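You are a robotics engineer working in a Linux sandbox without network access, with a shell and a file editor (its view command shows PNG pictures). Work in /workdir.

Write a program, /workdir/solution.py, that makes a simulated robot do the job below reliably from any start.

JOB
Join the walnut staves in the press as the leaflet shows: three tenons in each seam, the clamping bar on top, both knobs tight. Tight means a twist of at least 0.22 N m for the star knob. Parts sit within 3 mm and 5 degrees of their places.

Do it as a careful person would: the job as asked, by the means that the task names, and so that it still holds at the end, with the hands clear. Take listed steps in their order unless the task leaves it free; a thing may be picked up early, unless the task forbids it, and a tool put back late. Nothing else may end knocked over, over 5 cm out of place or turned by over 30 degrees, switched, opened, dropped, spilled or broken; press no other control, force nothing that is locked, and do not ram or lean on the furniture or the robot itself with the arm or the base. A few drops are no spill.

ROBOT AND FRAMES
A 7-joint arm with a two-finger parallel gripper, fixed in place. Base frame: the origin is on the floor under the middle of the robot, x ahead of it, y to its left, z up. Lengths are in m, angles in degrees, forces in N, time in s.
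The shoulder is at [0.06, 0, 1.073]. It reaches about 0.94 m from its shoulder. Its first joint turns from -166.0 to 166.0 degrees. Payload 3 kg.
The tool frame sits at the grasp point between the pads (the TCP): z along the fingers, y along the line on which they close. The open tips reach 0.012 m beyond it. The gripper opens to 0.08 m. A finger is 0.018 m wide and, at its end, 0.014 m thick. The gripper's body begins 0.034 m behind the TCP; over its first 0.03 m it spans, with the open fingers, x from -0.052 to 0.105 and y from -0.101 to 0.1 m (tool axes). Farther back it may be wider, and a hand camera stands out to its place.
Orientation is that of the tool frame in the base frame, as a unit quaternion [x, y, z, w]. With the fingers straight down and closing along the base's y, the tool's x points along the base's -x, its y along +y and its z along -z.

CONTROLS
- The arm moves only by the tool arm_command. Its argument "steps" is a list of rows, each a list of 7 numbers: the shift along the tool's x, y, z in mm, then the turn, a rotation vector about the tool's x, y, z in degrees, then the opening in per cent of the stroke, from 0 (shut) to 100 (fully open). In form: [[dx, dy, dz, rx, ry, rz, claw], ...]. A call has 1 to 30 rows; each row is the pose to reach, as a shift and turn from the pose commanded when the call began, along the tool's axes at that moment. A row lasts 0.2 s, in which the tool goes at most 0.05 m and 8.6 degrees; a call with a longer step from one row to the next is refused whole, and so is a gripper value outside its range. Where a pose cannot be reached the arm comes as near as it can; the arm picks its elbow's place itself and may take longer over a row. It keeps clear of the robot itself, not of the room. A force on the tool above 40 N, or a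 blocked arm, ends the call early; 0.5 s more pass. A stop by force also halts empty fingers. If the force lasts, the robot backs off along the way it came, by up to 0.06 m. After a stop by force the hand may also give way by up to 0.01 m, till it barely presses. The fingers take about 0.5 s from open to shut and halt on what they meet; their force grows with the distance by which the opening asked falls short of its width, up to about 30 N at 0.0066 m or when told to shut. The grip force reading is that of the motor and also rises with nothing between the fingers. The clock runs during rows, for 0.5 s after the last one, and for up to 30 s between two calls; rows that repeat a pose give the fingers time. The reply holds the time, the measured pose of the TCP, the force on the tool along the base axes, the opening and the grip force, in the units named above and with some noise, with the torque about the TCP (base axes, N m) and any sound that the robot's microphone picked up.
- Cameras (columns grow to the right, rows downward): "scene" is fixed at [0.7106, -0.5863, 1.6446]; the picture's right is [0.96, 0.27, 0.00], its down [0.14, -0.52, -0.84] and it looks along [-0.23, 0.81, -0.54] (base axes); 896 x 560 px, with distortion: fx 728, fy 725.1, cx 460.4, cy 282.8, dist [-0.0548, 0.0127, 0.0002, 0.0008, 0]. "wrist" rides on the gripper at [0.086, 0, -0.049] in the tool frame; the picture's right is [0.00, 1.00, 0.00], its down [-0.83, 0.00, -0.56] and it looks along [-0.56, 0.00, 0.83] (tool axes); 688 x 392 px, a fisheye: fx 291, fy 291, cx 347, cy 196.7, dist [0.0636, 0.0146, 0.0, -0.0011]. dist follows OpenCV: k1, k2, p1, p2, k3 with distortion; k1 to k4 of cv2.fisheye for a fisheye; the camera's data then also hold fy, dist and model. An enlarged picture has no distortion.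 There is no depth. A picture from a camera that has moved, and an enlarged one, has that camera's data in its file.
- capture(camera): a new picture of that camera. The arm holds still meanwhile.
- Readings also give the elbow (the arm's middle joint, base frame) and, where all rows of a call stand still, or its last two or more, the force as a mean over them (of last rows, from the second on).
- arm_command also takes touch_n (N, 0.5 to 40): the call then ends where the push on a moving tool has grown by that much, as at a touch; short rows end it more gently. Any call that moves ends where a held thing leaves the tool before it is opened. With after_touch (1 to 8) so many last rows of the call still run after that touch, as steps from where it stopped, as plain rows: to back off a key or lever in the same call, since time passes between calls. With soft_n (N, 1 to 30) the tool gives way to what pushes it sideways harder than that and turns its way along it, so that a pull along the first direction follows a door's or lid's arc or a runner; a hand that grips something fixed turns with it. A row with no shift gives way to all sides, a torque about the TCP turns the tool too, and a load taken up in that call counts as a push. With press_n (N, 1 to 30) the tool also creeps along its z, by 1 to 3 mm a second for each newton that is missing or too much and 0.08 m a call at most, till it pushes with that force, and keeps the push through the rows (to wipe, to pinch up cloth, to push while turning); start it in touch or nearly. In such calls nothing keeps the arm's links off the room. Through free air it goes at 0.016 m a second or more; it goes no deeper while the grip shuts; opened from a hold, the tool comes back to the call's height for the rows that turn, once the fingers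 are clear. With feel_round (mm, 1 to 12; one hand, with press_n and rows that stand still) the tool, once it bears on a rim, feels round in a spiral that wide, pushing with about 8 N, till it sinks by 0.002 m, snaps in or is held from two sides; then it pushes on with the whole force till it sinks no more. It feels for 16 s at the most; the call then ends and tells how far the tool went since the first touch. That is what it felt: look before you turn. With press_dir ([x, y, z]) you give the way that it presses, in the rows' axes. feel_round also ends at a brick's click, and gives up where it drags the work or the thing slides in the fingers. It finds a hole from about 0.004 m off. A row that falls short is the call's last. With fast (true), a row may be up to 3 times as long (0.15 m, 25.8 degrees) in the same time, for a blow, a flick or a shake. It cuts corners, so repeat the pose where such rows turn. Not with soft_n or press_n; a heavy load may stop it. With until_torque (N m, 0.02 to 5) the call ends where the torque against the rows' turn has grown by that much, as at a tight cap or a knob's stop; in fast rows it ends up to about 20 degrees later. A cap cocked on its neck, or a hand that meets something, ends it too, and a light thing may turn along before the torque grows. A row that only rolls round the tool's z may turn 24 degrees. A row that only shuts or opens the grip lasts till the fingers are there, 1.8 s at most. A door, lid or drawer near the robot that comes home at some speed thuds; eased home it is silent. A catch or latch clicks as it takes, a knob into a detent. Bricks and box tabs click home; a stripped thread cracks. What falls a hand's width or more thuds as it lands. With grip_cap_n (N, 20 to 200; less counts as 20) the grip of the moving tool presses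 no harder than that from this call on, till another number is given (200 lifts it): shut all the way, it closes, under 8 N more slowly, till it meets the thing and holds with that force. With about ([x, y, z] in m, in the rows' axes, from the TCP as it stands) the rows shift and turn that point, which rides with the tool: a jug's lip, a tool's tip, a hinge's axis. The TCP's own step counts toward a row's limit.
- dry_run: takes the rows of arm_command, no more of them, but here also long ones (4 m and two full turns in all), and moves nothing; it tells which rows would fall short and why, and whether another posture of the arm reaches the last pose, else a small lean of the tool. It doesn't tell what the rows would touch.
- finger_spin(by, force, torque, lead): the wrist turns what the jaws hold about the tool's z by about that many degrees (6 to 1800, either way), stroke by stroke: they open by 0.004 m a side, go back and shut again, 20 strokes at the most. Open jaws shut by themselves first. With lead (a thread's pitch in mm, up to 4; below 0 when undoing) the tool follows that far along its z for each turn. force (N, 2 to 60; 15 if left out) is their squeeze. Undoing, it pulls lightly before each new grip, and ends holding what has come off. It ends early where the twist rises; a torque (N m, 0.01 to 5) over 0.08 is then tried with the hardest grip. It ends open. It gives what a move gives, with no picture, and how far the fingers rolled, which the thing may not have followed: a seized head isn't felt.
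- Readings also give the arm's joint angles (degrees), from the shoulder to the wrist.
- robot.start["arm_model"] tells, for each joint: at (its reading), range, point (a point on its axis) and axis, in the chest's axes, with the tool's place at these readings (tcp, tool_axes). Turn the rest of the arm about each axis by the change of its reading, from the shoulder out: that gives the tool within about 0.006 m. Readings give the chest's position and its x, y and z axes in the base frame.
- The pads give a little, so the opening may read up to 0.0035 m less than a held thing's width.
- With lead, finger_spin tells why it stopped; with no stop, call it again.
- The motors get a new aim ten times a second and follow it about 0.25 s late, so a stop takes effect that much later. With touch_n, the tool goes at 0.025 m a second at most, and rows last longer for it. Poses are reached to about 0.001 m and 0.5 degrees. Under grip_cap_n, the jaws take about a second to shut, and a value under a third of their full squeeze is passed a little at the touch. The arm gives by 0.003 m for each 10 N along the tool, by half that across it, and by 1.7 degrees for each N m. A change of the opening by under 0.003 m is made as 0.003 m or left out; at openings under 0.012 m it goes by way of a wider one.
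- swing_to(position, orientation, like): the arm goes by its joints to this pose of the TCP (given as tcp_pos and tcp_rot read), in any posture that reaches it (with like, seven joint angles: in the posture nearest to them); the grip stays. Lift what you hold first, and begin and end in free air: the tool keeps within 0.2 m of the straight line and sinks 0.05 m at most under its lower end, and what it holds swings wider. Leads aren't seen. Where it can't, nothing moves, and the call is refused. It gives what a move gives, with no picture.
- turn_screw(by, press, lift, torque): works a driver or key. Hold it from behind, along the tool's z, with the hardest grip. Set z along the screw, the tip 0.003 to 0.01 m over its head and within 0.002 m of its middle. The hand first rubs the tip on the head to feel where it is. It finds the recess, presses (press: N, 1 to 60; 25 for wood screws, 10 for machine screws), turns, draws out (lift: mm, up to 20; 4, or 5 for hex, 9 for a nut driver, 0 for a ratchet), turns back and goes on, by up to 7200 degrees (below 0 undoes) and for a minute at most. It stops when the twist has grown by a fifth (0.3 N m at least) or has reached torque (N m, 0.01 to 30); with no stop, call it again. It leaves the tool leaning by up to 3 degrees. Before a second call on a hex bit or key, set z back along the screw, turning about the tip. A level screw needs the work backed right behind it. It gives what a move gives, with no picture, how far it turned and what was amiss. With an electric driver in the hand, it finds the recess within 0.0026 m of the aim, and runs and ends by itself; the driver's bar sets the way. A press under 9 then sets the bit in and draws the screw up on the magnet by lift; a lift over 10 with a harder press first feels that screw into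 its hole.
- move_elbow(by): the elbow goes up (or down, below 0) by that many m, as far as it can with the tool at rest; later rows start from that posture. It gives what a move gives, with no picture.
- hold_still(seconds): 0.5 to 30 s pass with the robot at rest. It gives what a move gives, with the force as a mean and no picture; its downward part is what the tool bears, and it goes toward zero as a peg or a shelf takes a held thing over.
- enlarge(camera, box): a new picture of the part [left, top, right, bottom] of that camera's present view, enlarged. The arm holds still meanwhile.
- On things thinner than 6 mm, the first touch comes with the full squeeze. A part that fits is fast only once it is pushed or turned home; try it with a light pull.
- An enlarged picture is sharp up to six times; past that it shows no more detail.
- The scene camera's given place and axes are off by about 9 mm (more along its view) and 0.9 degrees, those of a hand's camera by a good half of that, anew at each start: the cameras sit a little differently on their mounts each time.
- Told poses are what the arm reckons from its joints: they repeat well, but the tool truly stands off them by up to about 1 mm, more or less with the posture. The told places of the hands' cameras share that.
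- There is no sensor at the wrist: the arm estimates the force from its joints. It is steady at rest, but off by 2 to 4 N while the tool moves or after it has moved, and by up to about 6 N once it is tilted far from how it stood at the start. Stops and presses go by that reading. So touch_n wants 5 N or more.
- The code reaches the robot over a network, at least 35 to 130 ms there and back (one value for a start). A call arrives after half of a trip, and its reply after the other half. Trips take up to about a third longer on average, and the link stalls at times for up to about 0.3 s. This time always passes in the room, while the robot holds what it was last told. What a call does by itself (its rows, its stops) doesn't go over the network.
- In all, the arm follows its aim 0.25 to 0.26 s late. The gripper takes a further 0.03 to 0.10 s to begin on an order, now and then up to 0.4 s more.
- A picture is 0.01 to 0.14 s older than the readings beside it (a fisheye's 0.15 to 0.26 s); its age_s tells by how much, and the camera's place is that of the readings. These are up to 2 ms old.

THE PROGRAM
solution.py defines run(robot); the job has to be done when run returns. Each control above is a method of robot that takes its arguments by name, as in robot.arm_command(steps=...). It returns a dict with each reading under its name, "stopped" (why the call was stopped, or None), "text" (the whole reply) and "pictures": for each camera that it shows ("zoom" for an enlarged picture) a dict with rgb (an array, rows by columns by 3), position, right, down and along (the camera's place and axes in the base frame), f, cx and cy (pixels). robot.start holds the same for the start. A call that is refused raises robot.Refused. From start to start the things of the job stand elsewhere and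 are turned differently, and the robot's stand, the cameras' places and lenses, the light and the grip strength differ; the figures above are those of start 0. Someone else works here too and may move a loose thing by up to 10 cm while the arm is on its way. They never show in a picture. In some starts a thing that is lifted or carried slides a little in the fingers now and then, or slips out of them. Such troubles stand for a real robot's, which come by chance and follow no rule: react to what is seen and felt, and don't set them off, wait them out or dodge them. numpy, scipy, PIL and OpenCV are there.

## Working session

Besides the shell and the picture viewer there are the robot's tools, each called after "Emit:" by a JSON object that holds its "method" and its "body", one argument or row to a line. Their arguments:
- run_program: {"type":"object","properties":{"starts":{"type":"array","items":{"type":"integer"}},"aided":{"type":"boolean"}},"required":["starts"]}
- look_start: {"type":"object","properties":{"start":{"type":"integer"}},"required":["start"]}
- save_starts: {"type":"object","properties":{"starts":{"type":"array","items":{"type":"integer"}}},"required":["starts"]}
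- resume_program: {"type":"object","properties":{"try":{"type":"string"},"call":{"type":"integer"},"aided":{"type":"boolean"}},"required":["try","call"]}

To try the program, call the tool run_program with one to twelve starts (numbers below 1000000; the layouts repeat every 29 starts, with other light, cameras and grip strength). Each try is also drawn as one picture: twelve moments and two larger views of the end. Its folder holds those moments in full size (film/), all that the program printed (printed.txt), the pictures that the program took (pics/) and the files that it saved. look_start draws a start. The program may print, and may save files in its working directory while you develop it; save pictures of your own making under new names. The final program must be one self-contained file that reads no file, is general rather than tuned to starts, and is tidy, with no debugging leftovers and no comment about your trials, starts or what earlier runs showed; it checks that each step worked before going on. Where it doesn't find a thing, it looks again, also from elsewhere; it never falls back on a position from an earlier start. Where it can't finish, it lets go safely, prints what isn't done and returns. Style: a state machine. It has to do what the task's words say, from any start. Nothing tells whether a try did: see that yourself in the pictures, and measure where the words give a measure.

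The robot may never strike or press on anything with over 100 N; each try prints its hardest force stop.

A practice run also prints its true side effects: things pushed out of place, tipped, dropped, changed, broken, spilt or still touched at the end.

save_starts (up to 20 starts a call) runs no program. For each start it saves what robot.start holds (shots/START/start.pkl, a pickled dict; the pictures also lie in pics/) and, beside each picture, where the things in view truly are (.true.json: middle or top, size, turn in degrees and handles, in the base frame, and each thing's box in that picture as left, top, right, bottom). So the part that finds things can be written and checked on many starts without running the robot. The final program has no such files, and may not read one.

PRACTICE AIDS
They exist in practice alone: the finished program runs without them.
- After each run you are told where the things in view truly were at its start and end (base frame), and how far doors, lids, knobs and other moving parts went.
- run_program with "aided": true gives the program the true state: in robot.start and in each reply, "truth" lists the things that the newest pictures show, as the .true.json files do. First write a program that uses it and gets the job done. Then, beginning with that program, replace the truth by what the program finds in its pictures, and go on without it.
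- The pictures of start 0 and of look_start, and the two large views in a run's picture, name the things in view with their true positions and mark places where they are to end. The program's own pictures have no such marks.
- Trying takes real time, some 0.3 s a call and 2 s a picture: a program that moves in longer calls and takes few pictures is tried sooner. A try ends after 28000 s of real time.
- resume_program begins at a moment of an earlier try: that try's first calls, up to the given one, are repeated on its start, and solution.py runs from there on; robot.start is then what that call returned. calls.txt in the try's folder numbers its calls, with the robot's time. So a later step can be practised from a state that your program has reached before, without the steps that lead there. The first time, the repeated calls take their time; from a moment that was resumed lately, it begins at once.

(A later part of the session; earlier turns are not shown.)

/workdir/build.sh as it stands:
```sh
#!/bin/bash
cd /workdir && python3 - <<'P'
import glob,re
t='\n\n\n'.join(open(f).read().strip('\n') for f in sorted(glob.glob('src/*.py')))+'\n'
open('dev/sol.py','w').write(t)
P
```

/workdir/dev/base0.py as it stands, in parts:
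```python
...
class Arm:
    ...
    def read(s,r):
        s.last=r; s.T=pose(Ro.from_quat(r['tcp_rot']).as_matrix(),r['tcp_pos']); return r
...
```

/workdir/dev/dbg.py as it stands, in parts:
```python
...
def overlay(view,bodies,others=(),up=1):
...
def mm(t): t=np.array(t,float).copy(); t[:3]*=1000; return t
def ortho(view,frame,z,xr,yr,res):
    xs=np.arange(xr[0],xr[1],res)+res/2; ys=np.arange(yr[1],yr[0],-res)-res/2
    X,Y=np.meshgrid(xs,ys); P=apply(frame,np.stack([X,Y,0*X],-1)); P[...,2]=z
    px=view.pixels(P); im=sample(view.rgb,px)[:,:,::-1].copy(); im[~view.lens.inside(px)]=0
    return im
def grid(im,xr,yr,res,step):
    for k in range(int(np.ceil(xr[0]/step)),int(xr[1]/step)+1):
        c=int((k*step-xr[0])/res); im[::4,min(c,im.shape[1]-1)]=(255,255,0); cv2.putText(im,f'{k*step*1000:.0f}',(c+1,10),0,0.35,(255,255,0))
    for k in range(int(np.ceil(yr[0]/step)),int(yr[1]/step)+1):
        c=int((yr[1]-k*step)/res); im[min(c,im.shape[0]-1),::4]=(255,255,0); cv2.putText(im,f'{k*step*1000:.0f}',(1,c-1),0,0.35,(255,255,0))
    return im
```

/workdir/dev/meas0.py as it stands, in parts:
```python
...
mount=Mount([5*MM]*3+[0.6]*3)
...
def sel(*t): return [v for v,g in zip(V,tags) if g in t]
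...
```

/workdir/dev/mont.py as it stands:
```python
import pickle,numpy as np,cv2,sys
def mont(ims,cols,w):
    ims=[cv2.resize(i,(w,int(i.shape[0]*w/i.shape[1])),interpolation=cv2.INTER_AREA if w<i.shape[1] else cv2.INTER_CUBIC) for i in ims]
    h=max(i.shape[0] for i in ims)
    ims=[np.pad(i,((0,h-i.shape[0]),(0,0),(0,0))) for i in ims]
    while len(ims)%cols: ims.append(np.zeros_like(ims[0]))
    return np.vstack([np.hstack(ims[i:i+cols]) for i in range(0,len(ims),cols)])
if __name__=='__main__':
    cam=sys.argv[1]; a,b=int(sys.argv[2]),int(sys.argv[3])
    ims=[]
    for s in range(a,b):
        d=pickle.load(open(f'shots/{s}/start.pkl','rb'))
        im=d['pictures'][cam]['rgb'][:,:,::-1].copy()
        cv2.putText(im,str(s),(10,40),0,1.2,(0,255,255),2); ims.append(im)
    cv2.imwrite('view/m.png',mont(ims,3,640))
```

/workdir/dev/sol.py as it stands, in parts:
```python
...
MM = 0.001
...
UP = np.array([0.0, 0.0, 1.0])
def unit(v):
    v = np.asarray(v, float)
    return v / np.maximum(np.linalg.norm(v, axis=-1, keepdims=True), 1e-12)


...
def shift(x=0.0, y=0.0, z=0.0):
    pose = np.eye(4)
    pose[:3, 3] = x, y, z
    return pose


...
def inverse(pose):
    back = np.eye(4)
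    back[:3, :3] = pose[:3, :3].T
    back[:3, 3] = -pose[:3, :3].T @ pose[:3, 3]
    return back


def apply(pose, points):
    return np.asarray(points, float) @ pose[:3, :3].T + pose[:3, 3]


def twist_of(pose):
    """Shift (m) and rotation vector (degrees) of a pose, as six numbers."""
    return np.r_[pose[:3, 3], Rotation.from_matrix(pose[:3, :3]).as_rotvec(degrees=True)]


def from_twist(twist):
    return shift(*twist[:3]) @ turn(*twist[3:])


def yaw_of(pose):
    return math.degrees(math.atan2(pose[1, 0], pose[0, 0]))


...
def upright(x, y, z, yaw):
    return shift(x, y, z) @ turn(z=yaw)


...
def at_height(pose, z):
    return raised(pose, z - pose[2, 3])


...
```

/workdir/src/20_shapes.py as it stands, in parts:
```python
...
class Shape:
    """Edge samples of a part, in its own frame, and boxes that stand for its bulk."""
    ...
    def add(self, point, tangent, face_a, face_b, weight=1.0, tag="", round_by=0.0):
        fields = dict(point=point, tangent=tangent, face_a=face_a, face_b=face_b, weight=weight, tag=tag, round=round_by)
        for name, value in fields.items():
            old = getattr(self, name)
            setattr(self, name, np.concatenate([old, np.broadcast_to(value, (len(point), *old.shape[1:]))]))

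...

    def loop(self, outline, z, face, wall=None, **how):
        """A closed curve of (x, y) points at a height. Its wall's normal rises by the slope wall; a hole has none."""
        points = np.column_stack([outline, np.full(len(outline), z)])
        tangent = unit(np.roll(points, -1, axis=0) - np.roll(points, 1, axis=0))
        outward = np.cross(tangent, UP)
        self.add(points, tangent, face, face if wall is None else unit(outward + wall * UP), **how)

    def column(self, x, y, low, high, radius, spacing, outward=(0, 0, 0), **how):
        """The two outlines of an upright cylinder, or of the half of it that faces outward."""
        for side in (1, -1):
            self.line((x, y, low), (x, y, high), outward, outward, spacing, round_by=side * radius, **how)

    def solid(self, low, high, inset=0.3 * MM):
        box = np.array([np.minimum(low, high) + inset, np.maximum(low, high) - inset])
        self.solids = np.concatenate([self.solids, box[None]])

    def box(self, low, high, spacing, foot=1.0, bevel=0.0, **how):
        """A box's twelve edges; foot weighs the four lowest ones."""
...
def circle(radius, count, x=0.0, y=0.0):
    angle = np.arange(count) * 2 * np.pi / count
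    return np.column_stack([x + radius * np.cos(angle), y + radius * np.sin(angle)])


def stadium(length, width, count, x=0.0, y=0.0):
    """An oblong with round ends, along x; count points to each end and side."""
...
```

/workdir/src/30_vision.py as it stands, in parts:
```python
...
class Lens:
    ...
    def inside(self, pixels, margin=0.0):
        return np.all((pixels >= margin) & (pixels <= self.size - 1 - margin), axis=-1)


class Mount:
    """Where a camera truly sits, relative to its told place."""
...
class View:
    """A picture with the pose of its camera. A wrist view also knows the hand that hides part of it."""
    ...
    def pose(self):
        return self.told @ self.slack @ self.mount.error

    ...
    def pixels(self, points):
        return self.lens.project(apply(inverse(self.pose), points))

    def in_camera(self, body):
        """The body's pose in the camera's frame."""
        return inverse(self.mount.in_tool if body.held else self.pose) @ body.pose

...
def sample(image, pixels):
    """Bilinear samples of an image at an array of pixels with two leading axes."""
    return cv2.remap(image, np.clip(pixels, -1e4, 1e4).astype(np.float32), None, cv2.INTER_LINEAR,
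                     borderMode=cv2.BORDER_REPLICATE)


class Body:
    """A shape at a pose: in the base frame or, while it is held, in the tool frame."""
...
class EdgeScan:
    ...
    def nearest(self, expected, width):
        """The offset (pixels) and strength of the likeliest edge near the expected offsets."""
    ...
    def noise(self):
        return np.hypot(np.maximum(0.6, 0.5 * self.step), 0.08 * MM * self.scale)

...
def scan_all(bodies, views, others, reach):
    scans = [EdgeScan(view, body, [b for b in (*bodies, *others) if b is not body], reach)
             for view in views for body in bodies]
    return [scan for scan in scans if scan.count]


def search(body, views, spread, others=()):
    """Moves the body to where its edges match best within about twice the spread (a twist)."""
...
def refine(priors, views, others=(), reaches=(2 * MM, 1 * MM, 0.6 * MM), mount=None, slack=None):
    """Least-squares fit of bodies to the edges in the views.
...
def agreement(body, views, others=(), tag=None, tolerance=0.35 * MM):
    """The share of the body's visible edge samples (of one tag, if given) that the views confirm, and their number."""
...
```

View /workdir/view/m.png

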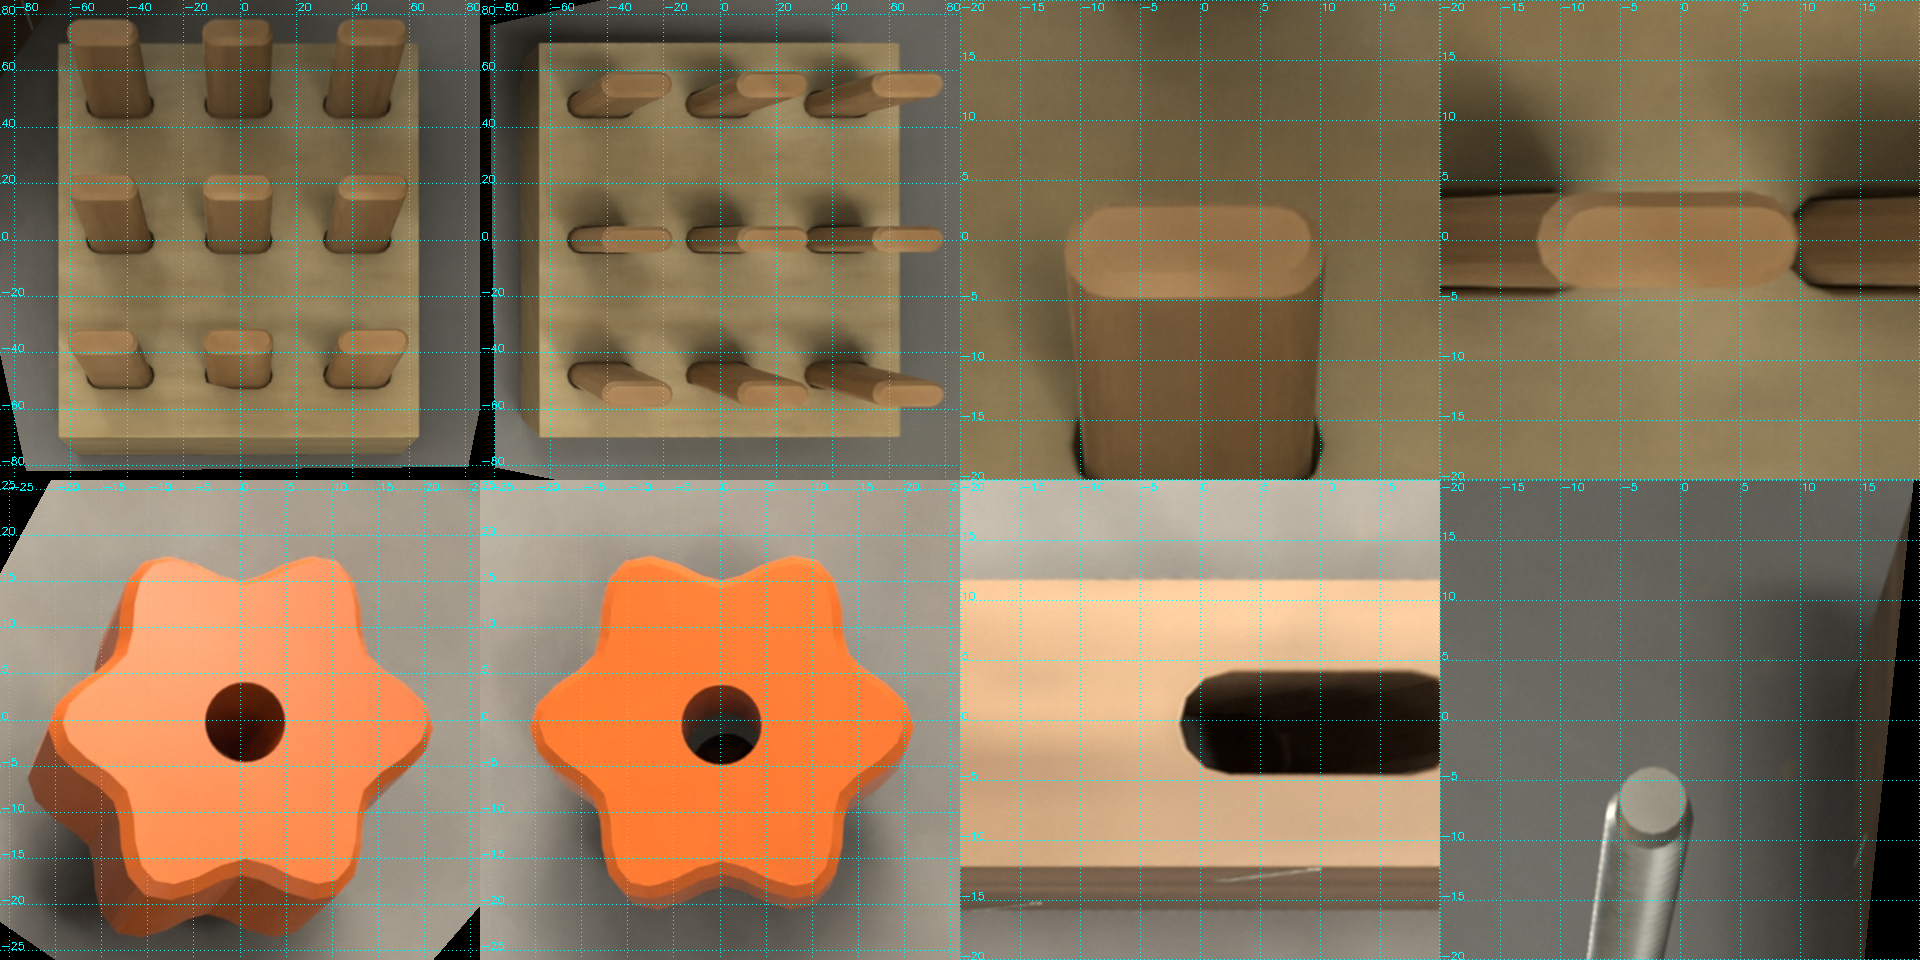

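```bash
cd /workdir && cat > src/25_parts.py <<'E'
TABLE = 0.740
STAVE_LENGTH, STAVE_THICKNESS, STAVE_HEIGHT = 300 * MM, 24 * MM, 56 * MM
MORTISE_PITCH, MORTISE_LENGTH, MORTISE_WIDTH = 100 * MM, 23.4 * MM, 8.6 * MM
TENON_WIDTH, TENON_THICKNESS, TENON_LENGTH, TENON_CHAMFER = 22 * MM, 8 * MM, 40 * MM, 1.2 * MM
RACK_LENGTH, RACK_WIDTH, RACK_HEIGHT = 127 * MM, 139 * MM, 24 * MM
RACK_PITCH_X, RACK_PITCH_Y, RACK_TENON_TOP = 42 * MM, 48 * MM, 28 * MM
BAR_LENGTH, BAR_WIDTH, BAR_HEIGHT, BAR_HOLE = 390 * MM, 32 * MM, 22 * MM, 4.8 * MM
PRESS_LENGTH, PRESS_WIDTH, PRESS_HEIGHT = 408 * MM, 99 * MM, 18 * MM
CHEEK_FROM, CHEEK_TO, CHEEK_INNER, CHEEK_OUTER, CHEEK_HEIGHT = 70 * MM, 120 * MM, 12.4 * MM, 34.4 * MM, 20 * MM
STOP_INNER, STOP_OUTER, STOP_SIDE, STOP_HEIGHT = 150.5 * MM, 162.5 * MM, 20 * MM, 14 * MM
SCREW_X, SCREW_Y, SCREW_HEAD = 188 * MM, 35 * MM, 4.1 * MM
ROD_PLACE, ROD_RADIUS, ROD_HEIGHT, ROD_TIP = 174 * MM, 4 * MM, 264 * MM, 2.8 * MM
KNOB_MEAN, KNOB_LOBE, KNOB_RIPPLE, KNOB_CHAMFER = 18.4 * MM, 2.3 * MM, 0.2 * MM, 1.2 * MM
KNOB_HEIGHT, KNOB_STAR, KNOB_HOLE, KNOB_HUB = 23 * MM, 13 * MM, 4.3 * MM, 10 * MM
PAD_HALF, PAD_FRONT, PAD_BACK, PAD_THICKNESS = 9 * MM, 9 * MM, -9 * MM, 9 * MM


def stave_shape(mortised=True):
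    """The frame of every part lies in the middle of its top face, with x along it."""
    shape = Shape()
    x, y = STAVE_LENGTH / 2, STAVE_THICKNESS / 2
    shape.box((-x, -y, -STAVE_HEIGHT), (x, y, 0), 4 * MM, foot=0.5)
    for place in (-MORTISE_PITCH, 0, MORTISE_PITCH) if mortised else ():
        shape.loop(stadium(MORTISE_LENGTH, MORTISE_WIDTH, 7, place), 0, UP, tag="mortise")
    return shape


def bar_shape():
    shape = Shape()
    x, y = BAR_LENGTH / 2, BAR_WIDTH / 2
    shape.box((-x, -y, -BAR_HEIGHT), (x, y, 0), 5 * MM, foot=0.5, bevel=0.2 * MM)
    for place in (-ROD_PLACE, ROD_PLACE):
        shape.loop(circle(BAR_HOLE, 20, place), 0, UP, tag="hole")
    return shape


def tenon_shape():
    shape = Shape()
    radius, half, cut = TENON_THICKNESS / 2, (TENON_WIDTH - TENON_THICKNESS) / 2, TENON_CHAMFER
    for z, way in ((0, 1), (-TENON_LENGTH, -1)):
        shape.loop(stadium(TENON_WIDTH - 2 * cut, TENON_THICKNESS - 2 * cut, 9), z, way * UP, wall=way, tag="end")
        shape.loop(stadium(TENON_WIDTH, TENON_THICKNESS, 9), z - way * cut, None, wall=way, tag="end")
    for side in (1, -1):
        shape.column(side * half, 0, -TENON_LENGTH + cut, -cut, radius, 1.5 * MM, outward=(side, 0, 0))
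    shape.solid((-half - 0.7 * radius, -0.7 * radius, -TENON_LENGTH), (half + 0.7 * radius, 0.7 * radius, 0), cut / 2)
    shape.solid((-half, -radius, cut - TENON_LENGTH), (half, radius, -cut))
    return shape


def rack_shape():
    shape = Shape()
    x, y = RACK_LENGTH / 2, RACK_WIDTH / 2
    shape.box((-x, -y, -RACK_HEIGHT), (x, y, 0), 3 * MM, foot=0.5, bevel=0.2 * MM)
    return shape


def rack_slots():
    """The poses of the tenons in the rack's frame."""
    return [shift(i * RACK_PITCH_X, j * RACK_PITCH_Y, RACK_TENON_TOP) for i in (-1, 0, 1) for j in (-1, 0, 1)]


def press_shape():
    """The press's frame lies in the middle of its bed, where the first stave stands."""
    shape = Shape()
    x, y = PRESS_LENGTH / 2, PRESS_WIDTH / 2
    shape.box((-x, -y, -PRESS_HEIGHT), (x, y, 0), 4 * MM, foot=0.5, bevel=0.2 * MM)
    for end in (1, -1):
        blocks = [((STOP_INNER, -STOP_SIDE, 0), (STOP_OUTER, STOP_SIDE, STOP_HEIGHT))]
        for side in (1, -1):
            blocks.append(((CHEEK_FROM, side * CHEEK_INNER, 0), (CHEEK_TO, side * CHEEK_OUTER, CHEEK_HEIGHT)))
            shape.loop(circle(SCREW_HEAD, 12, end * SCREW_X, side * SCREW_Y), 0.3 * MM, UP)
        for block in np.array(blocks) * [end, 1, 1]:
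            shape.box(block.min(axis=0), block.max(axis=0), 4 * MM, weight=0.5, tag="block")
        rod, top = end * ROD_PLACE, ROD_HEIGHT - ROD_RADIUS + ROD_TIP
        shape.column(rod, 0, 15 * MM, top - 40 * MM, ROD_RADIUS, 8 * MM, weight=0.5, tag="rod")
        shape.column(rod, 0, top - 40 * MM, top, ROD_RADIUS, 2 * MM, tag="rod")
        shape.loop(circle(ROD_TIP, 20, rod), ROD_HEIGHT, UP, tag="tip")
        shape.solid((rod - 2.8 * MM, -2.8 * MM, 0), (rod + 2.8 * MM, 2.8 * MM, top))
    return shape


def knob_shape():
    """A lobe points along x."""
    shape = Shape()
    angle = (np.arange(72) + 0.5) * 2 * np.pi / 72
    radius = KNOB_MEAN + KNOB_LOBE * np.cos(6 * angle) + KNOB_RIPPLE * np.cos(12 * angle)
    ray = np.column_stack([np.cos(angle), np.sin(angle)])
    for z, way in ((0, 1), (-KNOB_STAR, -1)):
        shape.loop(ray * (radius - KNOB_CHAMFER)[:, None], z, way * UP, wall=way, weight=0.6)
        shape.loop(ray * radius[:, None], z - way * KNOB_CHAMFER, None, wall=way, weight=0.6)
    shape.loop(circle(KNOB_HOLE, 24), 0, UP, weight=2.0, tag="hole")
    for x, y in ((14 * MM, 6 * MM), (11 * MM, 14 * MM)):
        shape.solid((-x, -y, -KNOB_STAR), (x, y, 0))
    shape.solid((-7 * MM, -7 * MM, -KNOB_HEIGHT), (7 * MM, 7 * MM, -KNOB_STAR))
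    return shape


def hand_blocks(opening):
    """Boxes in the tool frame around what the wrist camera sees of the hand."""
    gap = opening / 2
    boxes = [((-0.022, -0.105, -0.100), (0.022, 0.105, -0.033))]
    for side in (1, -1):
        for inner, outer, front, back in ((-0.0008, 0.016, 0.013, -0.011), (0.006, 0.029, -0.009, -0.034)):
            y = sorted([side * (gap + inner), side * (gap + outer)])
            boxes.append(((-0.0102, y[0], back), (0.0102, y[1], front)))
    return np.array(boxes)
E
python3 - <<'E'
import re
p='/workdir/src/20_shapes.py'; t=open(p).read()
a=t.index('    def loop('); b=t.index('    def column(')
t=t[:a]+'''    def loop(self, outline, z, face, wall=None, **how):
        """A closed curve of (x, y) points at a height, between a face (None: an upright one) and a chamfer.

        wall is 1 for a chamfer that faces up, -1 for one that faces down, and None at a hole's rim.
        """
        points = np.column_stack([outline, np.full(len(outline), z)])
        tangent = unit(np.roll(points, -1, axis=0) - np.roll(points, 1, axis=0))
        outward = np.cross(tangent, UP)
        self.add(points, tangent, outward if face is None else face, face if wall is None else unit(outward + wall * UP), **how)

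'''+t[b:]
open(p,'w').write(t)
E
./build.sh; cd dev; cat > dims.py <<'E'
from dbg import *
def fit_dims(names,makers,priors,views,others=(),reaches=(2*MM,1.5*MM,1*MM,.7*MM,.5*MM),**kw):
    """makers: {body: shape function}"""
    for reach in reaches:
        refine(priors,views,others,reaches=[reach],**kw)
        bodies=list(priors)
        scans=scan_all(bodies,views,others,reach)
        alt=[]
        for n in names:
            old=getattr(sol,n); setattr(sol,n,old+1e-5); alt.append({b:makers[b]() for b in makers}); setattr(sol,n,old)
        J=[];r=[];W=[]
        for s in scans:
            off,st=s.nearest(np.zeros(s.count),np.maximum(.5*reach*s.scale,1.2)); w=st*s.weight/s.noise()**2/(1+(off/np.maximum(.3*reach*s.scale,1.2))**2)**2
            j=np.zeros((s.count,len(names)+6*len(bodies)))
            if s.body in makers:
                eye=inverse(s.view.in_camera(s.body))[:3,3]
                def pts(sh):
                    sight=unit(eye-sh.point); return (sh.point+unit(np.cross(sh.tangent,sight))*sh.round[:,None])[s.index]
                for k,a in enumerate(alt): j[:,k]=np.sum((pts(a[s.body])-pts(s.body.shape))/1e-5*s.by_body[:,:3],1)
            i=len(names)+6*bodies.index(s.body); j[:,i:i+6]=s.by_body
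            J.append(j);r.append(off);W.append(w*0.2)
        J=np.vstack(J);r=np.concatenate(r);W=np.concatenate(W)
        H=J.T@(W[:,None]*J)+np.diag(np.r_[np.full(len(names),(2*MM)**-2),np.concatenate([np.array(priors[b][1],float)**-2 for b in bodies])])
        d=np.linalg.solve(H,J.T@(W*r))
        for n,x in zip(names,d): setattr(sol,n,getattr(sol,n)+x)
        for k,b in enumerate(bodies): b.pose=b.pose@from_twist(d[len(names)+6*k:][:6])
        for b in makers: b.shape=makers[b]()
    sd=np.sqrt(np.diag(np.linalg.inv(H)))
    print(', '.join(f'{n} {getattr(sol,n)*1000:.2f}±{s*1000:.2f}' for n,s in zip(names,sd)))
E
cat > meas3.py <<'E'
from meas0 import *
from dims import *
mount.error,stp,barp=pickle.load(open('m0.pkl','rb'))
for v in V: v.told[:3,3]+=[0.001,0.0001,0]
mount.error=mount.error; stp=shift(.001)@stp; barp=shift(.001)@barp
FLAT=[3*MM,3*MM,.2*MM,.03,.03,1]; SL=[.3*MM]*3+[.03]*3
st=Body(stave_shape(),stp); bar=Body(bar_shape(),barp); press=Body(press_shape(),upright(0.5618,0.0595,0.758,-90))
vs=sel('press'); search(press,vs,[2*MM,2*MM,0,0,0,.3]); print(mm(twist_of(press.pose)))
# rod height
for h in np.arange(255,275,1.0):
    sol.ROD_HEIGHT=h*MM; b=Body(press_shape(),press.pose); print(h,round(agreement(b,sel('tip'),tag='tip',tolerance=.6*MM)[0],2),end='; ')
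import sys
sol.ROD_HEIGHT=float(sys.argv[1])*MM; press.shape=press_shape()
rack=Body(rack_shape(),upright(0.5945,-0.3425,0.764,-55)); knob=Body(knob_shape(),upright(0.375,0.034,0.763,-55))
ten=[Body(tenon_shape(),rack.pose@s) for s in rack_slots()]
pr={b:(at_height(upright(*b.pose[:3,3],yaw_of(b.pose)),z),FLAT) for b,z in ((st,.796),(bar,.762),(press,.758),(rack,.764),(knob,.763))}
pr[press]=(pr[press][0],[3*MM,3*MM,1*MM,.03,.03,1]);pr[rack]=(pr[rack][0],[3*MM,3*MM,1*MM,.03,.03,1])
fit_dims('MORTISE_PITCH MORTISE_LENGTH MORTISE_WIDTH STAVE_THICKNESS BAR_HOLE BAR_WIDTH PRESS_LENGTH PRESS_WIDTH PRESS_HEIGHT CHEEK_FROM CHEEK_TO CHEEK_INNER CHEEK_OUTER CHEEK_HEIGHT STOP_INNER STOP_OUTER STOP_SIDE STOP_HEIGHT SCREW_X SCREW_Y SCREW_HEAD ROD_PLACE ROD_RADIUS ROD_HEIGHT ROD_TIP RACK_LENGTH RACK_WIDTH RACK_HEIGHT KNOB_MEAN KNOB_LOBE KNOB_RIPPLE KNOB_CHAMFER KNOB_STAR KNOB_HOLE'.split(),
  {st:stave_shape,bar:bar_shape,press:press_shape,rack:rack_shape,knob:knob_shape},pr,V,ten,mount=mount,slack=SL,reaches=(3*MM,2*MM,1.5*MM,1*MM,.7*MM,.5*MM))
print('mount',mm(twist_of(mount.error)))
for b in pr: print(mm(twist_of(b.pose)),agreement(b,V,ten))
print(np.array([mm(twist_of(v.slack)) for v in V]).std(0))
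for t,s in zip(ten,rack_slots()): t.pose=rack.pose@s
fit_dims(['TENON_CHAMFER','TENON_WIDTH','TENON_THICKNESS'],{t:tenon_shape for t in ten},{t:(t.pose.copy(),[1*MM,1*MM,1*MM,1,1,2]) for t in ten},sel('rack'),[rack],reaches=(1*MM,.7*MM,.5*MM,.4*MM))
for t in ten: print(mm(twist_of(inverse(rack.pose)@t.pose)),agreement(t,sel('rack'),[rack]+[o for o in ten if o is not t]))
B=list(pr)+ten
cv2.imwrite('/workdir/view/m.png',mont([overlay(v,B) for v in (sel('press')[2],sel('press')[-2],sel('tip')[1],sel('rack')[4],sel('rack')[5],sel('knob')[1])],3,560))
E
time python3 meas3.py 264
```

```text
[561.919  59.833 758.     -0.     -0.    -90.012]
255.0 0.49; 256.0 0.53; 257.0 0.53; 258.0 0.64; 259.0 0.64; 260.0 0.78; 261.0 0.97; 262.0 0.74; 263.0 0.43; 264.0 0.31; 265.0 0.25; 266.0 0.24; 267.0 0.26; 268.0 0.25; 269.0 0.25; 270.0 0.22; 271.0 0.26; 272.0 0.28; 273.0 0.21; 274.0 0.18; MORTISE_PITCH 99.92±0.07, MORTISE_LENGTH 23.08±0.10, MORTISE_WIDTH 8.16±0.06, STAVE_THICKNESS 23.92±0.03, BAR_HOLE 4.97±0.03, BAR_WIDTH 32.13±0.03, PRESS_LENGTH 409.18±0.08, PRESS_WIDTH 99.92±0.03, PRESS_HEIGHT 17.06±0.13, CHEEK_FROM 69.99±0.05, CHEEK_TO 119.92±0.05, CHEEK_INNER 12.27±0.03, CHEEK_OUTER 34.35±0.03, CHEEK_HEIGHT 20.27±0.08, STOP_INNER 150.52±0.05, STOP_OUTER 163.57±0.07, STOP_SIDE 19.95±0.06, STOP_HEIGHT 12.09±0.13, SCREW_X 187.81±0.06, SCREW_Y 34.87±0.05, SCREW_HEAD 4.05±0.04, ROD_PLACE 173.80±0.02, ROD_RADIUS 3.92±0.02, ROD_HEIGHT 263.05±0.09, ROD_TIP 2.95±0.03, RACK_LENGTH 127.26±0.06, RACK_WIDTH 139.17±0.05, RACK_HEIGHT 23.76±0.17, KNOB_MEAN 18.39±0.03, KNOB_LOBE 2.33±0.03, KNOB_RIPPLE 0.06±0.03, KNOB_CHAMFER 1.33±0.04, KNOB_STAR 13.21±0.09, KNOB_HOLE 4.23±0.02
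mount [-1.381  2.28   2.702  0.02   0.205 -0.734]
[545.068 509.094 795.8     0.063   0.002 -13.133] (np.float64(0.9562277580071175), np.int64(1511))
[467.234  81.032 762.02   -0.032   0.017 -91.458] (np.float64(0.9924114671163575), np.int64(1353))
[561.889  59.906 757.954   0.006   0.001 -90.049] (np.float64(0.9516578434104207), np.int64(5029))
[ 594.404 -342.484  765.09    -0.025    0.007  -54.97 ] (np.float64(0.905037637521714), np.int64(986))
[375.069  33.42  763.178  -0.002   0.003 -54.917] (np.float64(0.9862637362637363), np.int64(560))
[0.156 0.302 0.181 0.012 0.009 0.006]
TENON_CHAMFER 1.30±0.02, TENON_WIDTH 21.67±0.03, TENON_THICKNESS 8.01±0.02
[-41.605 -47.548  27.843  -0.077   0.136  -0.151] (np.float64(0.8209876543209876), np.int64(324))
[-41.605   0.093  27.88   -0.409   0.168  -0.268] (np.float64(0.8044806517311609), np.int64(491))
[-41.641  47.602  27.912   0.212  -0.074  -0.101] (np.float64(0.8128654970760234), np.int64(342))
[  0.036 -47.525  27.903   0.151   0.026  -0.387] (np.float64(0.8668280871670703), np.int64(413))
[ 0.03   0.08  27.898 -0.06   0.159 -0.162] (np.float64(0.8395061728395061), np.int64(648))
[-0.005 47.608 27.934  0.35  -0.152  0.08 ] (np.float64(0.8266666666666667), np.int64(450))
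[ 41.683 -47.547  27.838   0.048  -0.055  -0.379] (np.float64(0.8554913294797688), np.int64(346))
[41.634  0.047 27.89   0.106  0.052 -0.364] (np.float64(0.8413547237076648), np.int64(561))
[41.611 47.612 27.868  0.239 -0.086  0.477] (np.float64(0.8622589531680441), np.int64(363))
real	0m11.545s
user	0m13.862s
sys	0m0.620s
```

View /workdir/view/m.png

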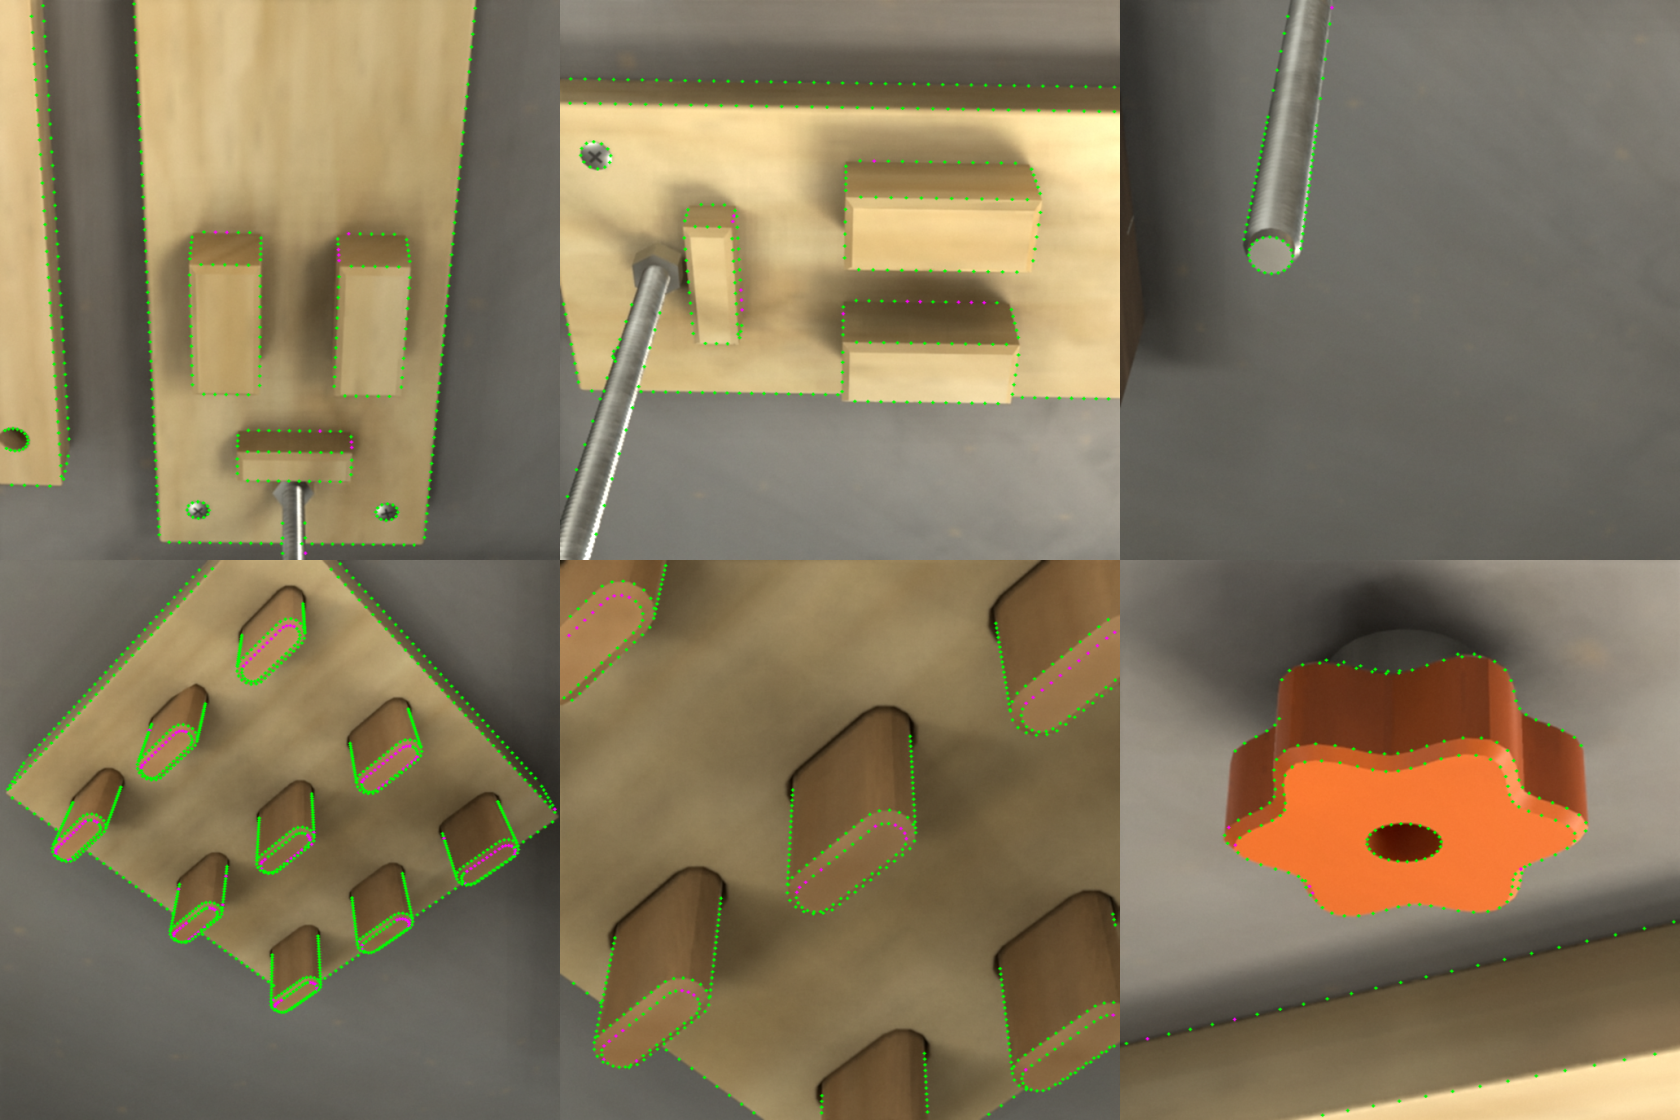

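```bash
cd /workdir/dev && sed -i 's/^pr\[press\]=.*$//; s/^for h in np.arange.*$/for h in []:/; s/FLAT=\[3\*MM,3\*MM,.2\*MM/FLAT=[3*MM,3*MM,.05*MM/' meas3.py && python3 meas3.py 261 | cut -c1-1200 | head -12
```

```text
[561.919  59.833 758.     -0.     -0.    -90.012]Traceback (most recent call last):
  File "/workdir/dev/meas3.py", line 18, in <module>
    fit_dims('MORTISE_PITCH MORTISE_LENGTH MORTISE_WIDTH STAVE_THICKNESS BAR_HOLE BAR_WIDTH PRESS_LENGTH PRESS_WIDTH PRESS_HEIGHT CHEEK_FROM CHEEK_TO CHEEK_INNER CHEEK_OUTER CHEEK_HEIGHT STOP_INNER STOP_OUTER STOP_SIDE STOP_HEIGHT SCREW_X SCREW_Y SCREW_HEAD ROD_PLACE ROD_RADIUS ROD_HEIGHT ROD_TIP RACK_LENGTH RACK_WIDTH RACK_HEIGHT KNOB_MEAN KNOB_LOBE KNOB_RIPPLE KNOB_CHAMFER KNOB_STAR KNOB_HOLE'.split(),
    ~~~~~~~~^^^^^^^^^^^^^^^^^^^^^^^^^^^^^^^^^^^^^^^^^^^^^^^^^^^^^^^^^^^^^^^^^^^^^^^^^^^^^^^^^^^^^^^^^^^^^^^^^^^^^^^^^^^^^^^^^^^^^^^^^^^^^^^^^^^^^^^^^^^^^^^^^^^^^^^^^^^^^^^^^^^^^^^^^^^^^^^^^^^^^^^^^^^^^^^^^^^^^^^^^^^^^^^^^^^^^^^^^^^^^^^^^^^^^^^^^^^^^^^^^^^^^^^^^^^^^^^^^^^^^^^^^^^^^^^^^^^^^^^^^^^^^^^^^^^^^^^^^^^^^^^^^^^^^^^^^^^^^^^^^^^^^^^^^^^^^^^^^^^^^^^^^^^^^^^^^^^^^^^^^^^^^^^^^^^^^^^^^^^^^^^^^^^^^^^^^^^
      {st:stave_shape,bar:bar_shape,press:press_shape,rack:rack_shape,knob:knob_shape},pr,V,ten,mount=mount,slack=SL,reaches=(3*MM,2*MM,1.5*MM,1*MM,.7*MM,.5*MM))
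      ^^^^^^^^^^^^^^^^^^^^^^^^^^^^^^^^^^^^^^^^^^^^^^^^^^^^^^^^^^^^^^^^^^^^^^^^^^^^^^^^^^^^^^^^^^^^^^^^^^^^^^^^^^^^^^^^^^^^^^^^^^^^^^^^^^^^^^^^^^^^^^^^^^^^^^^^^^^
  File "/workdir/dev/dims.py", line 19, in fit_dims
    for k,a in enumerate(alt): j[:,k]=np.sum((pts(a[s.body])-pts(s.body.shape))/1e-5*s.by_body[:,:3],1)
                                              ~~~^^^^^^^^^^^
  File "/workdir/dev/dims.py", line 18, in pts
    sight=unit(eye-sh.point); return (sh.point+unit(np.cross(sh.tangent,sight))*sh.round[:,None])[s.index]
                                     ~~~~~~~~~~~~~~~~~~~~~~~~~~~~~~~~~~~~~~~~~~~~~~~~~~~~~~~~~~~~^^^^^^^^^
IndexError: index 1272 is out of bounds for axis 0 with size 1272
```

```bash
cd /workdir/dev && sed -i 's/setattr(sol,n,old+1e-5)/setattr(sol,n,old+1e-8)/; s#/1e-5\*#/1e-8*#' dims.py && python3 meas3.py 261 2>&1| cut -c1-1200 | head -12
```

```text
[561.919  59.833 758.     -0.     -0.    -90.012]
MORTISE_PITCH 99.91±0.07, MORTISE_LENGTH 23.16±0.09, MORTISE_WIDTH 8.13±0.06, STAVE_THICKNESS 23.85±0.03, BAR_HOLE 4.97±0.03, BAR_WIDTH 32.10±0.03, PRESS_LENGTH 409.06±0.08, PRESS_WIDTH 99.87±0.03, PRESS_HEIGHT 17.01±0.12, CHEEK_FROM 70.04±0.04, CHEEK_TO 119.94±0.05, CHEEK_INNER 12.26±0.03, CHEEK_OUTER 34.34±0.03, CHEEK_HEIGHT 20.14±0.07, STOP_INNER 150.51±0.05, STOP_OUTER 163.55±0.07, STOP_SIDE 19.95±0.06, STOP_HEIGHT 12.03±0.13, SCREW_X 187.76±0.05, SCREW_Y 34.86±0.05, SCREW_HEAD 4.05±0.04, ROD_PLACE 173.82±0.02, ROD_RADIUS 3.95±0.02, ROD_HEIGHT 261.01±0.07, ROD_TIP 2.98±0.03, RACK_LENGTH 127.41±0.05, RACK_WIDTH 139.31±0.05, RACK_HEIGHT 23.72±0.17, KNOB_MEAN 18.36±0.03, KNOB_LOBE 2.33±0.03, KNOB_RIPPLE 0.06±0.03, KNOB_CHAMFER 1.33±0.03, KNOB_STAR 13.15±0.09, KNOB_HOLE 4.23±0.02
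mount [-1.397  1.527  2.99  -0.066  0.214 -0.755]
[544.63  508.842 795.949   0.059  -0.003 -13.104] (np.float64(0.9291058069112932), np.int64(1509))
[467.247  80.988 761.984  -0.031   0.017 -91.433] (np.float64(0.9780683256010122), np.int64(1352))
[561.851  59.937 757.986  -0.016  -0.013 -90.025] (np.float64(0.9612813370473537), np.int64(5030))
[ 594.499 -342.4    764.036   -0.015   -0.014  -54.944] (np.float64(0.9038795599305154), np.int64(986))
[374.792  33.384 763.019  -0.002  -0.    -54.889] (np.float64(0.9862637362637363), np.int64(560))
[0.134 0.196 0.201 0.013 0.007 0.004]
TENON_CHAMFER 1.31±0.02, TENON_WIDTH 21.70±0.03, TENON_THICKNESS 8.02±0.02
[-41.659 -47.598  27.78   -0.059   0.105  -0.161] (np.float64(0.8302469135802469), np.int64(324))
[-41.698   0.056  27.819  -0.297   0.108  -0.433] (np.float64(0.8052738336713996), np.int64(493))
```

```bash
cd /workdir && python3 - <<'E'
p='/workdir/src/25_parts.py'; t=open(p).read()
a=t.index('TABLE = '); b=t.index('def stave_shape')
t='''TABLE = 0.740
STAVE_LENGTH, STAVE_THICKNESS, STAVE_HEIGHT = 300 * MM, 24 * MM, 56 * MM
MORTISE_PITCH, MORTISE_LENGTH, MORTISE_WIDTH = 100 * MM, 23.2 * MM, 8.2 * MM
TENON_WIDTH, TENON_THICKNESS, TENON_LENGTH, TENON_CHAMFER = 21.8 * MM, 8 * MM, 40 * MM, 1.3 * MM
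RACK_LENGTH, RACK_WIDTH, RACK_HEIGHT = 127.6 * MM, 139.6 * MM, 24 * MM
RACK_PITCH_X, RACK_PITCH_Y, RACK_TENON_TOP = 41.75 * MM, 47.7 * MM, 28 * MM
BAR_LENGTH, BAR_WIDTH, BAR_HEIGHT, BAR_HOLE = 390 * MM, 32.1 * MM, 22 * MM, 5 * MM
PRESS_LENGTH, PRESS_WIDTH, PRESS_HEIGHT = 409.4 * MM, 100 * MM, 18 * MM
CHEEK_FROM, CHEEK_TO, CHEEK_INNER, CHEEK_OUTER, CHEEK_HEIGHT = 70 * MM, 120 * MM, 12.3 * MM, 34.35 * MM, 20.2 * MM
STOP_INNER, STOP_OUTER, STOP_SIDE, STOP_HEIGHT = 150.6 * MM, 163.6 * MM, 20 * MM, 12.1 * MM
SCREW_X, SCREW_Y, SCREW_HEAD = 187.9 * MM, 34.9 * MM, 4.05 * MM
ROD_PLACE, ROD_RADIUS, ROD_HEIGHT, ROD_TIP = 174 * MM, 3.95 * MM, 261 * MM, 2.95 * MM
KNOB_MEAN, KNOB_LOBE, KNOB_CHAMFER = 18.4 * MM, 2.33 * MM, 1.3 * MM
KNOB_HEIGHT, KNOB_STAR, KNOB_HOLE = 23 * MM, 13.1 * MM, 4.25 * MM


'''+t[b:]
t=t.replace(' + KNOB_RIPPLE * np.cos(12 * angle)','').replace('shape.box((-x, -y, -PRESS_HEIGHT)','shape.box((-x, -y, 0.8 * MM - PRESS_HEIGHT)')
open(p,'w').write(t)
E
./build.sh; cd dev; cat > col.py <<'E'
from dbg import *
import json
out={}
for s in range(40):
    d=pickle.load(open(f'/workdir/shots/{s}/start.pkl','rb'))
    T=json.load(open(f'/workdir/shots/{s}/pics/000_wrist.true.json'))['things']
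    m=Mount([1]*6); v=View(d['pictures']['wrist'],m)
    lg=np.log(cv2.GaussianBlur(v.rgb.astype(np.float32),(0,0),.7)+4)
    ch=np.dstack([lg[...,0]-lg[...,1],lg[...,1]-lg[...,2],v.rgb.max(2)])
    good=(v.rgb.min(2)>50)&(v.rgb.max(2)<245)&(np.abs(ch[...,:2]).max(2)<0.2)
    w=np.median(ch[good],0)
    row={'w':w}
    for t in T:
        F=upright(*t['centre'][:2],t['foot_top_z'][1],t['yaw']); k=t['name'].split()[-1]
        if k=='tenon': continue
        P=apply(F,[(x,0,0) for x in ((-.06,-.04,.04,.06) if k!='knob' else (-.009,.009))]); px=v.pixels(P)
        if not v.lens.inside(px,5).all(): continue
        c=np.median(sample(ch.astype(np.float32),px[None])[0],0); c[:2]-=w[:2]
        out.setdefault(k,[]).append(c)
    out.setdefault('w',[]).append(w)
for k,c in out.items(): print(k,len(c),'\n',np.percentile(c,[0,5,15,50,85,100],axis=0).T)
E
python3 col.py; cd ..; python3 dev/mont.py wrist 2 20; python3 -c "
import cv2;i=cv2.imread('view/m.png');cv2.imwrite('view/m.png',cv2.resize(i,None,fx=.7,fy=.7,interpolation=cv2.INTER_AREA))"
```

```text
stave 100 
 [[ -0.      0.116   0.133   0.196   0.215   0.238]
 [  0.008   0.087   0.111   0.181   0.214   0.275]
 [ 44.92   75.072  87.464 121.823 171.16  214.456]]
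bar 33 
 [[  0.017   0.039   0.064   0.085   0.1     0.115]
 [  0.106   0.145   0.172   0.195   0.21    0.225]
 [ 94.652 149.598 165.896 212.312 233.504 254.734]]
knob 66 
 [[  0.302   0.399   0.511   0.607   0.661   0.966]
 [  0.207   0.285   0.361   0.527   0.633   0.741]
 [ 51.994 114.484 137.08  172.059 206.313 253.742]]
w 40 
 [[ -0.031  -0.018  -0.005   0.023   0.065   0.108]
 [ -0.025  -0.016   0.021   0.056   0.106   0.13 ]
 [ 61.     80.95   88.    101.    119.15  130.   ]]
```

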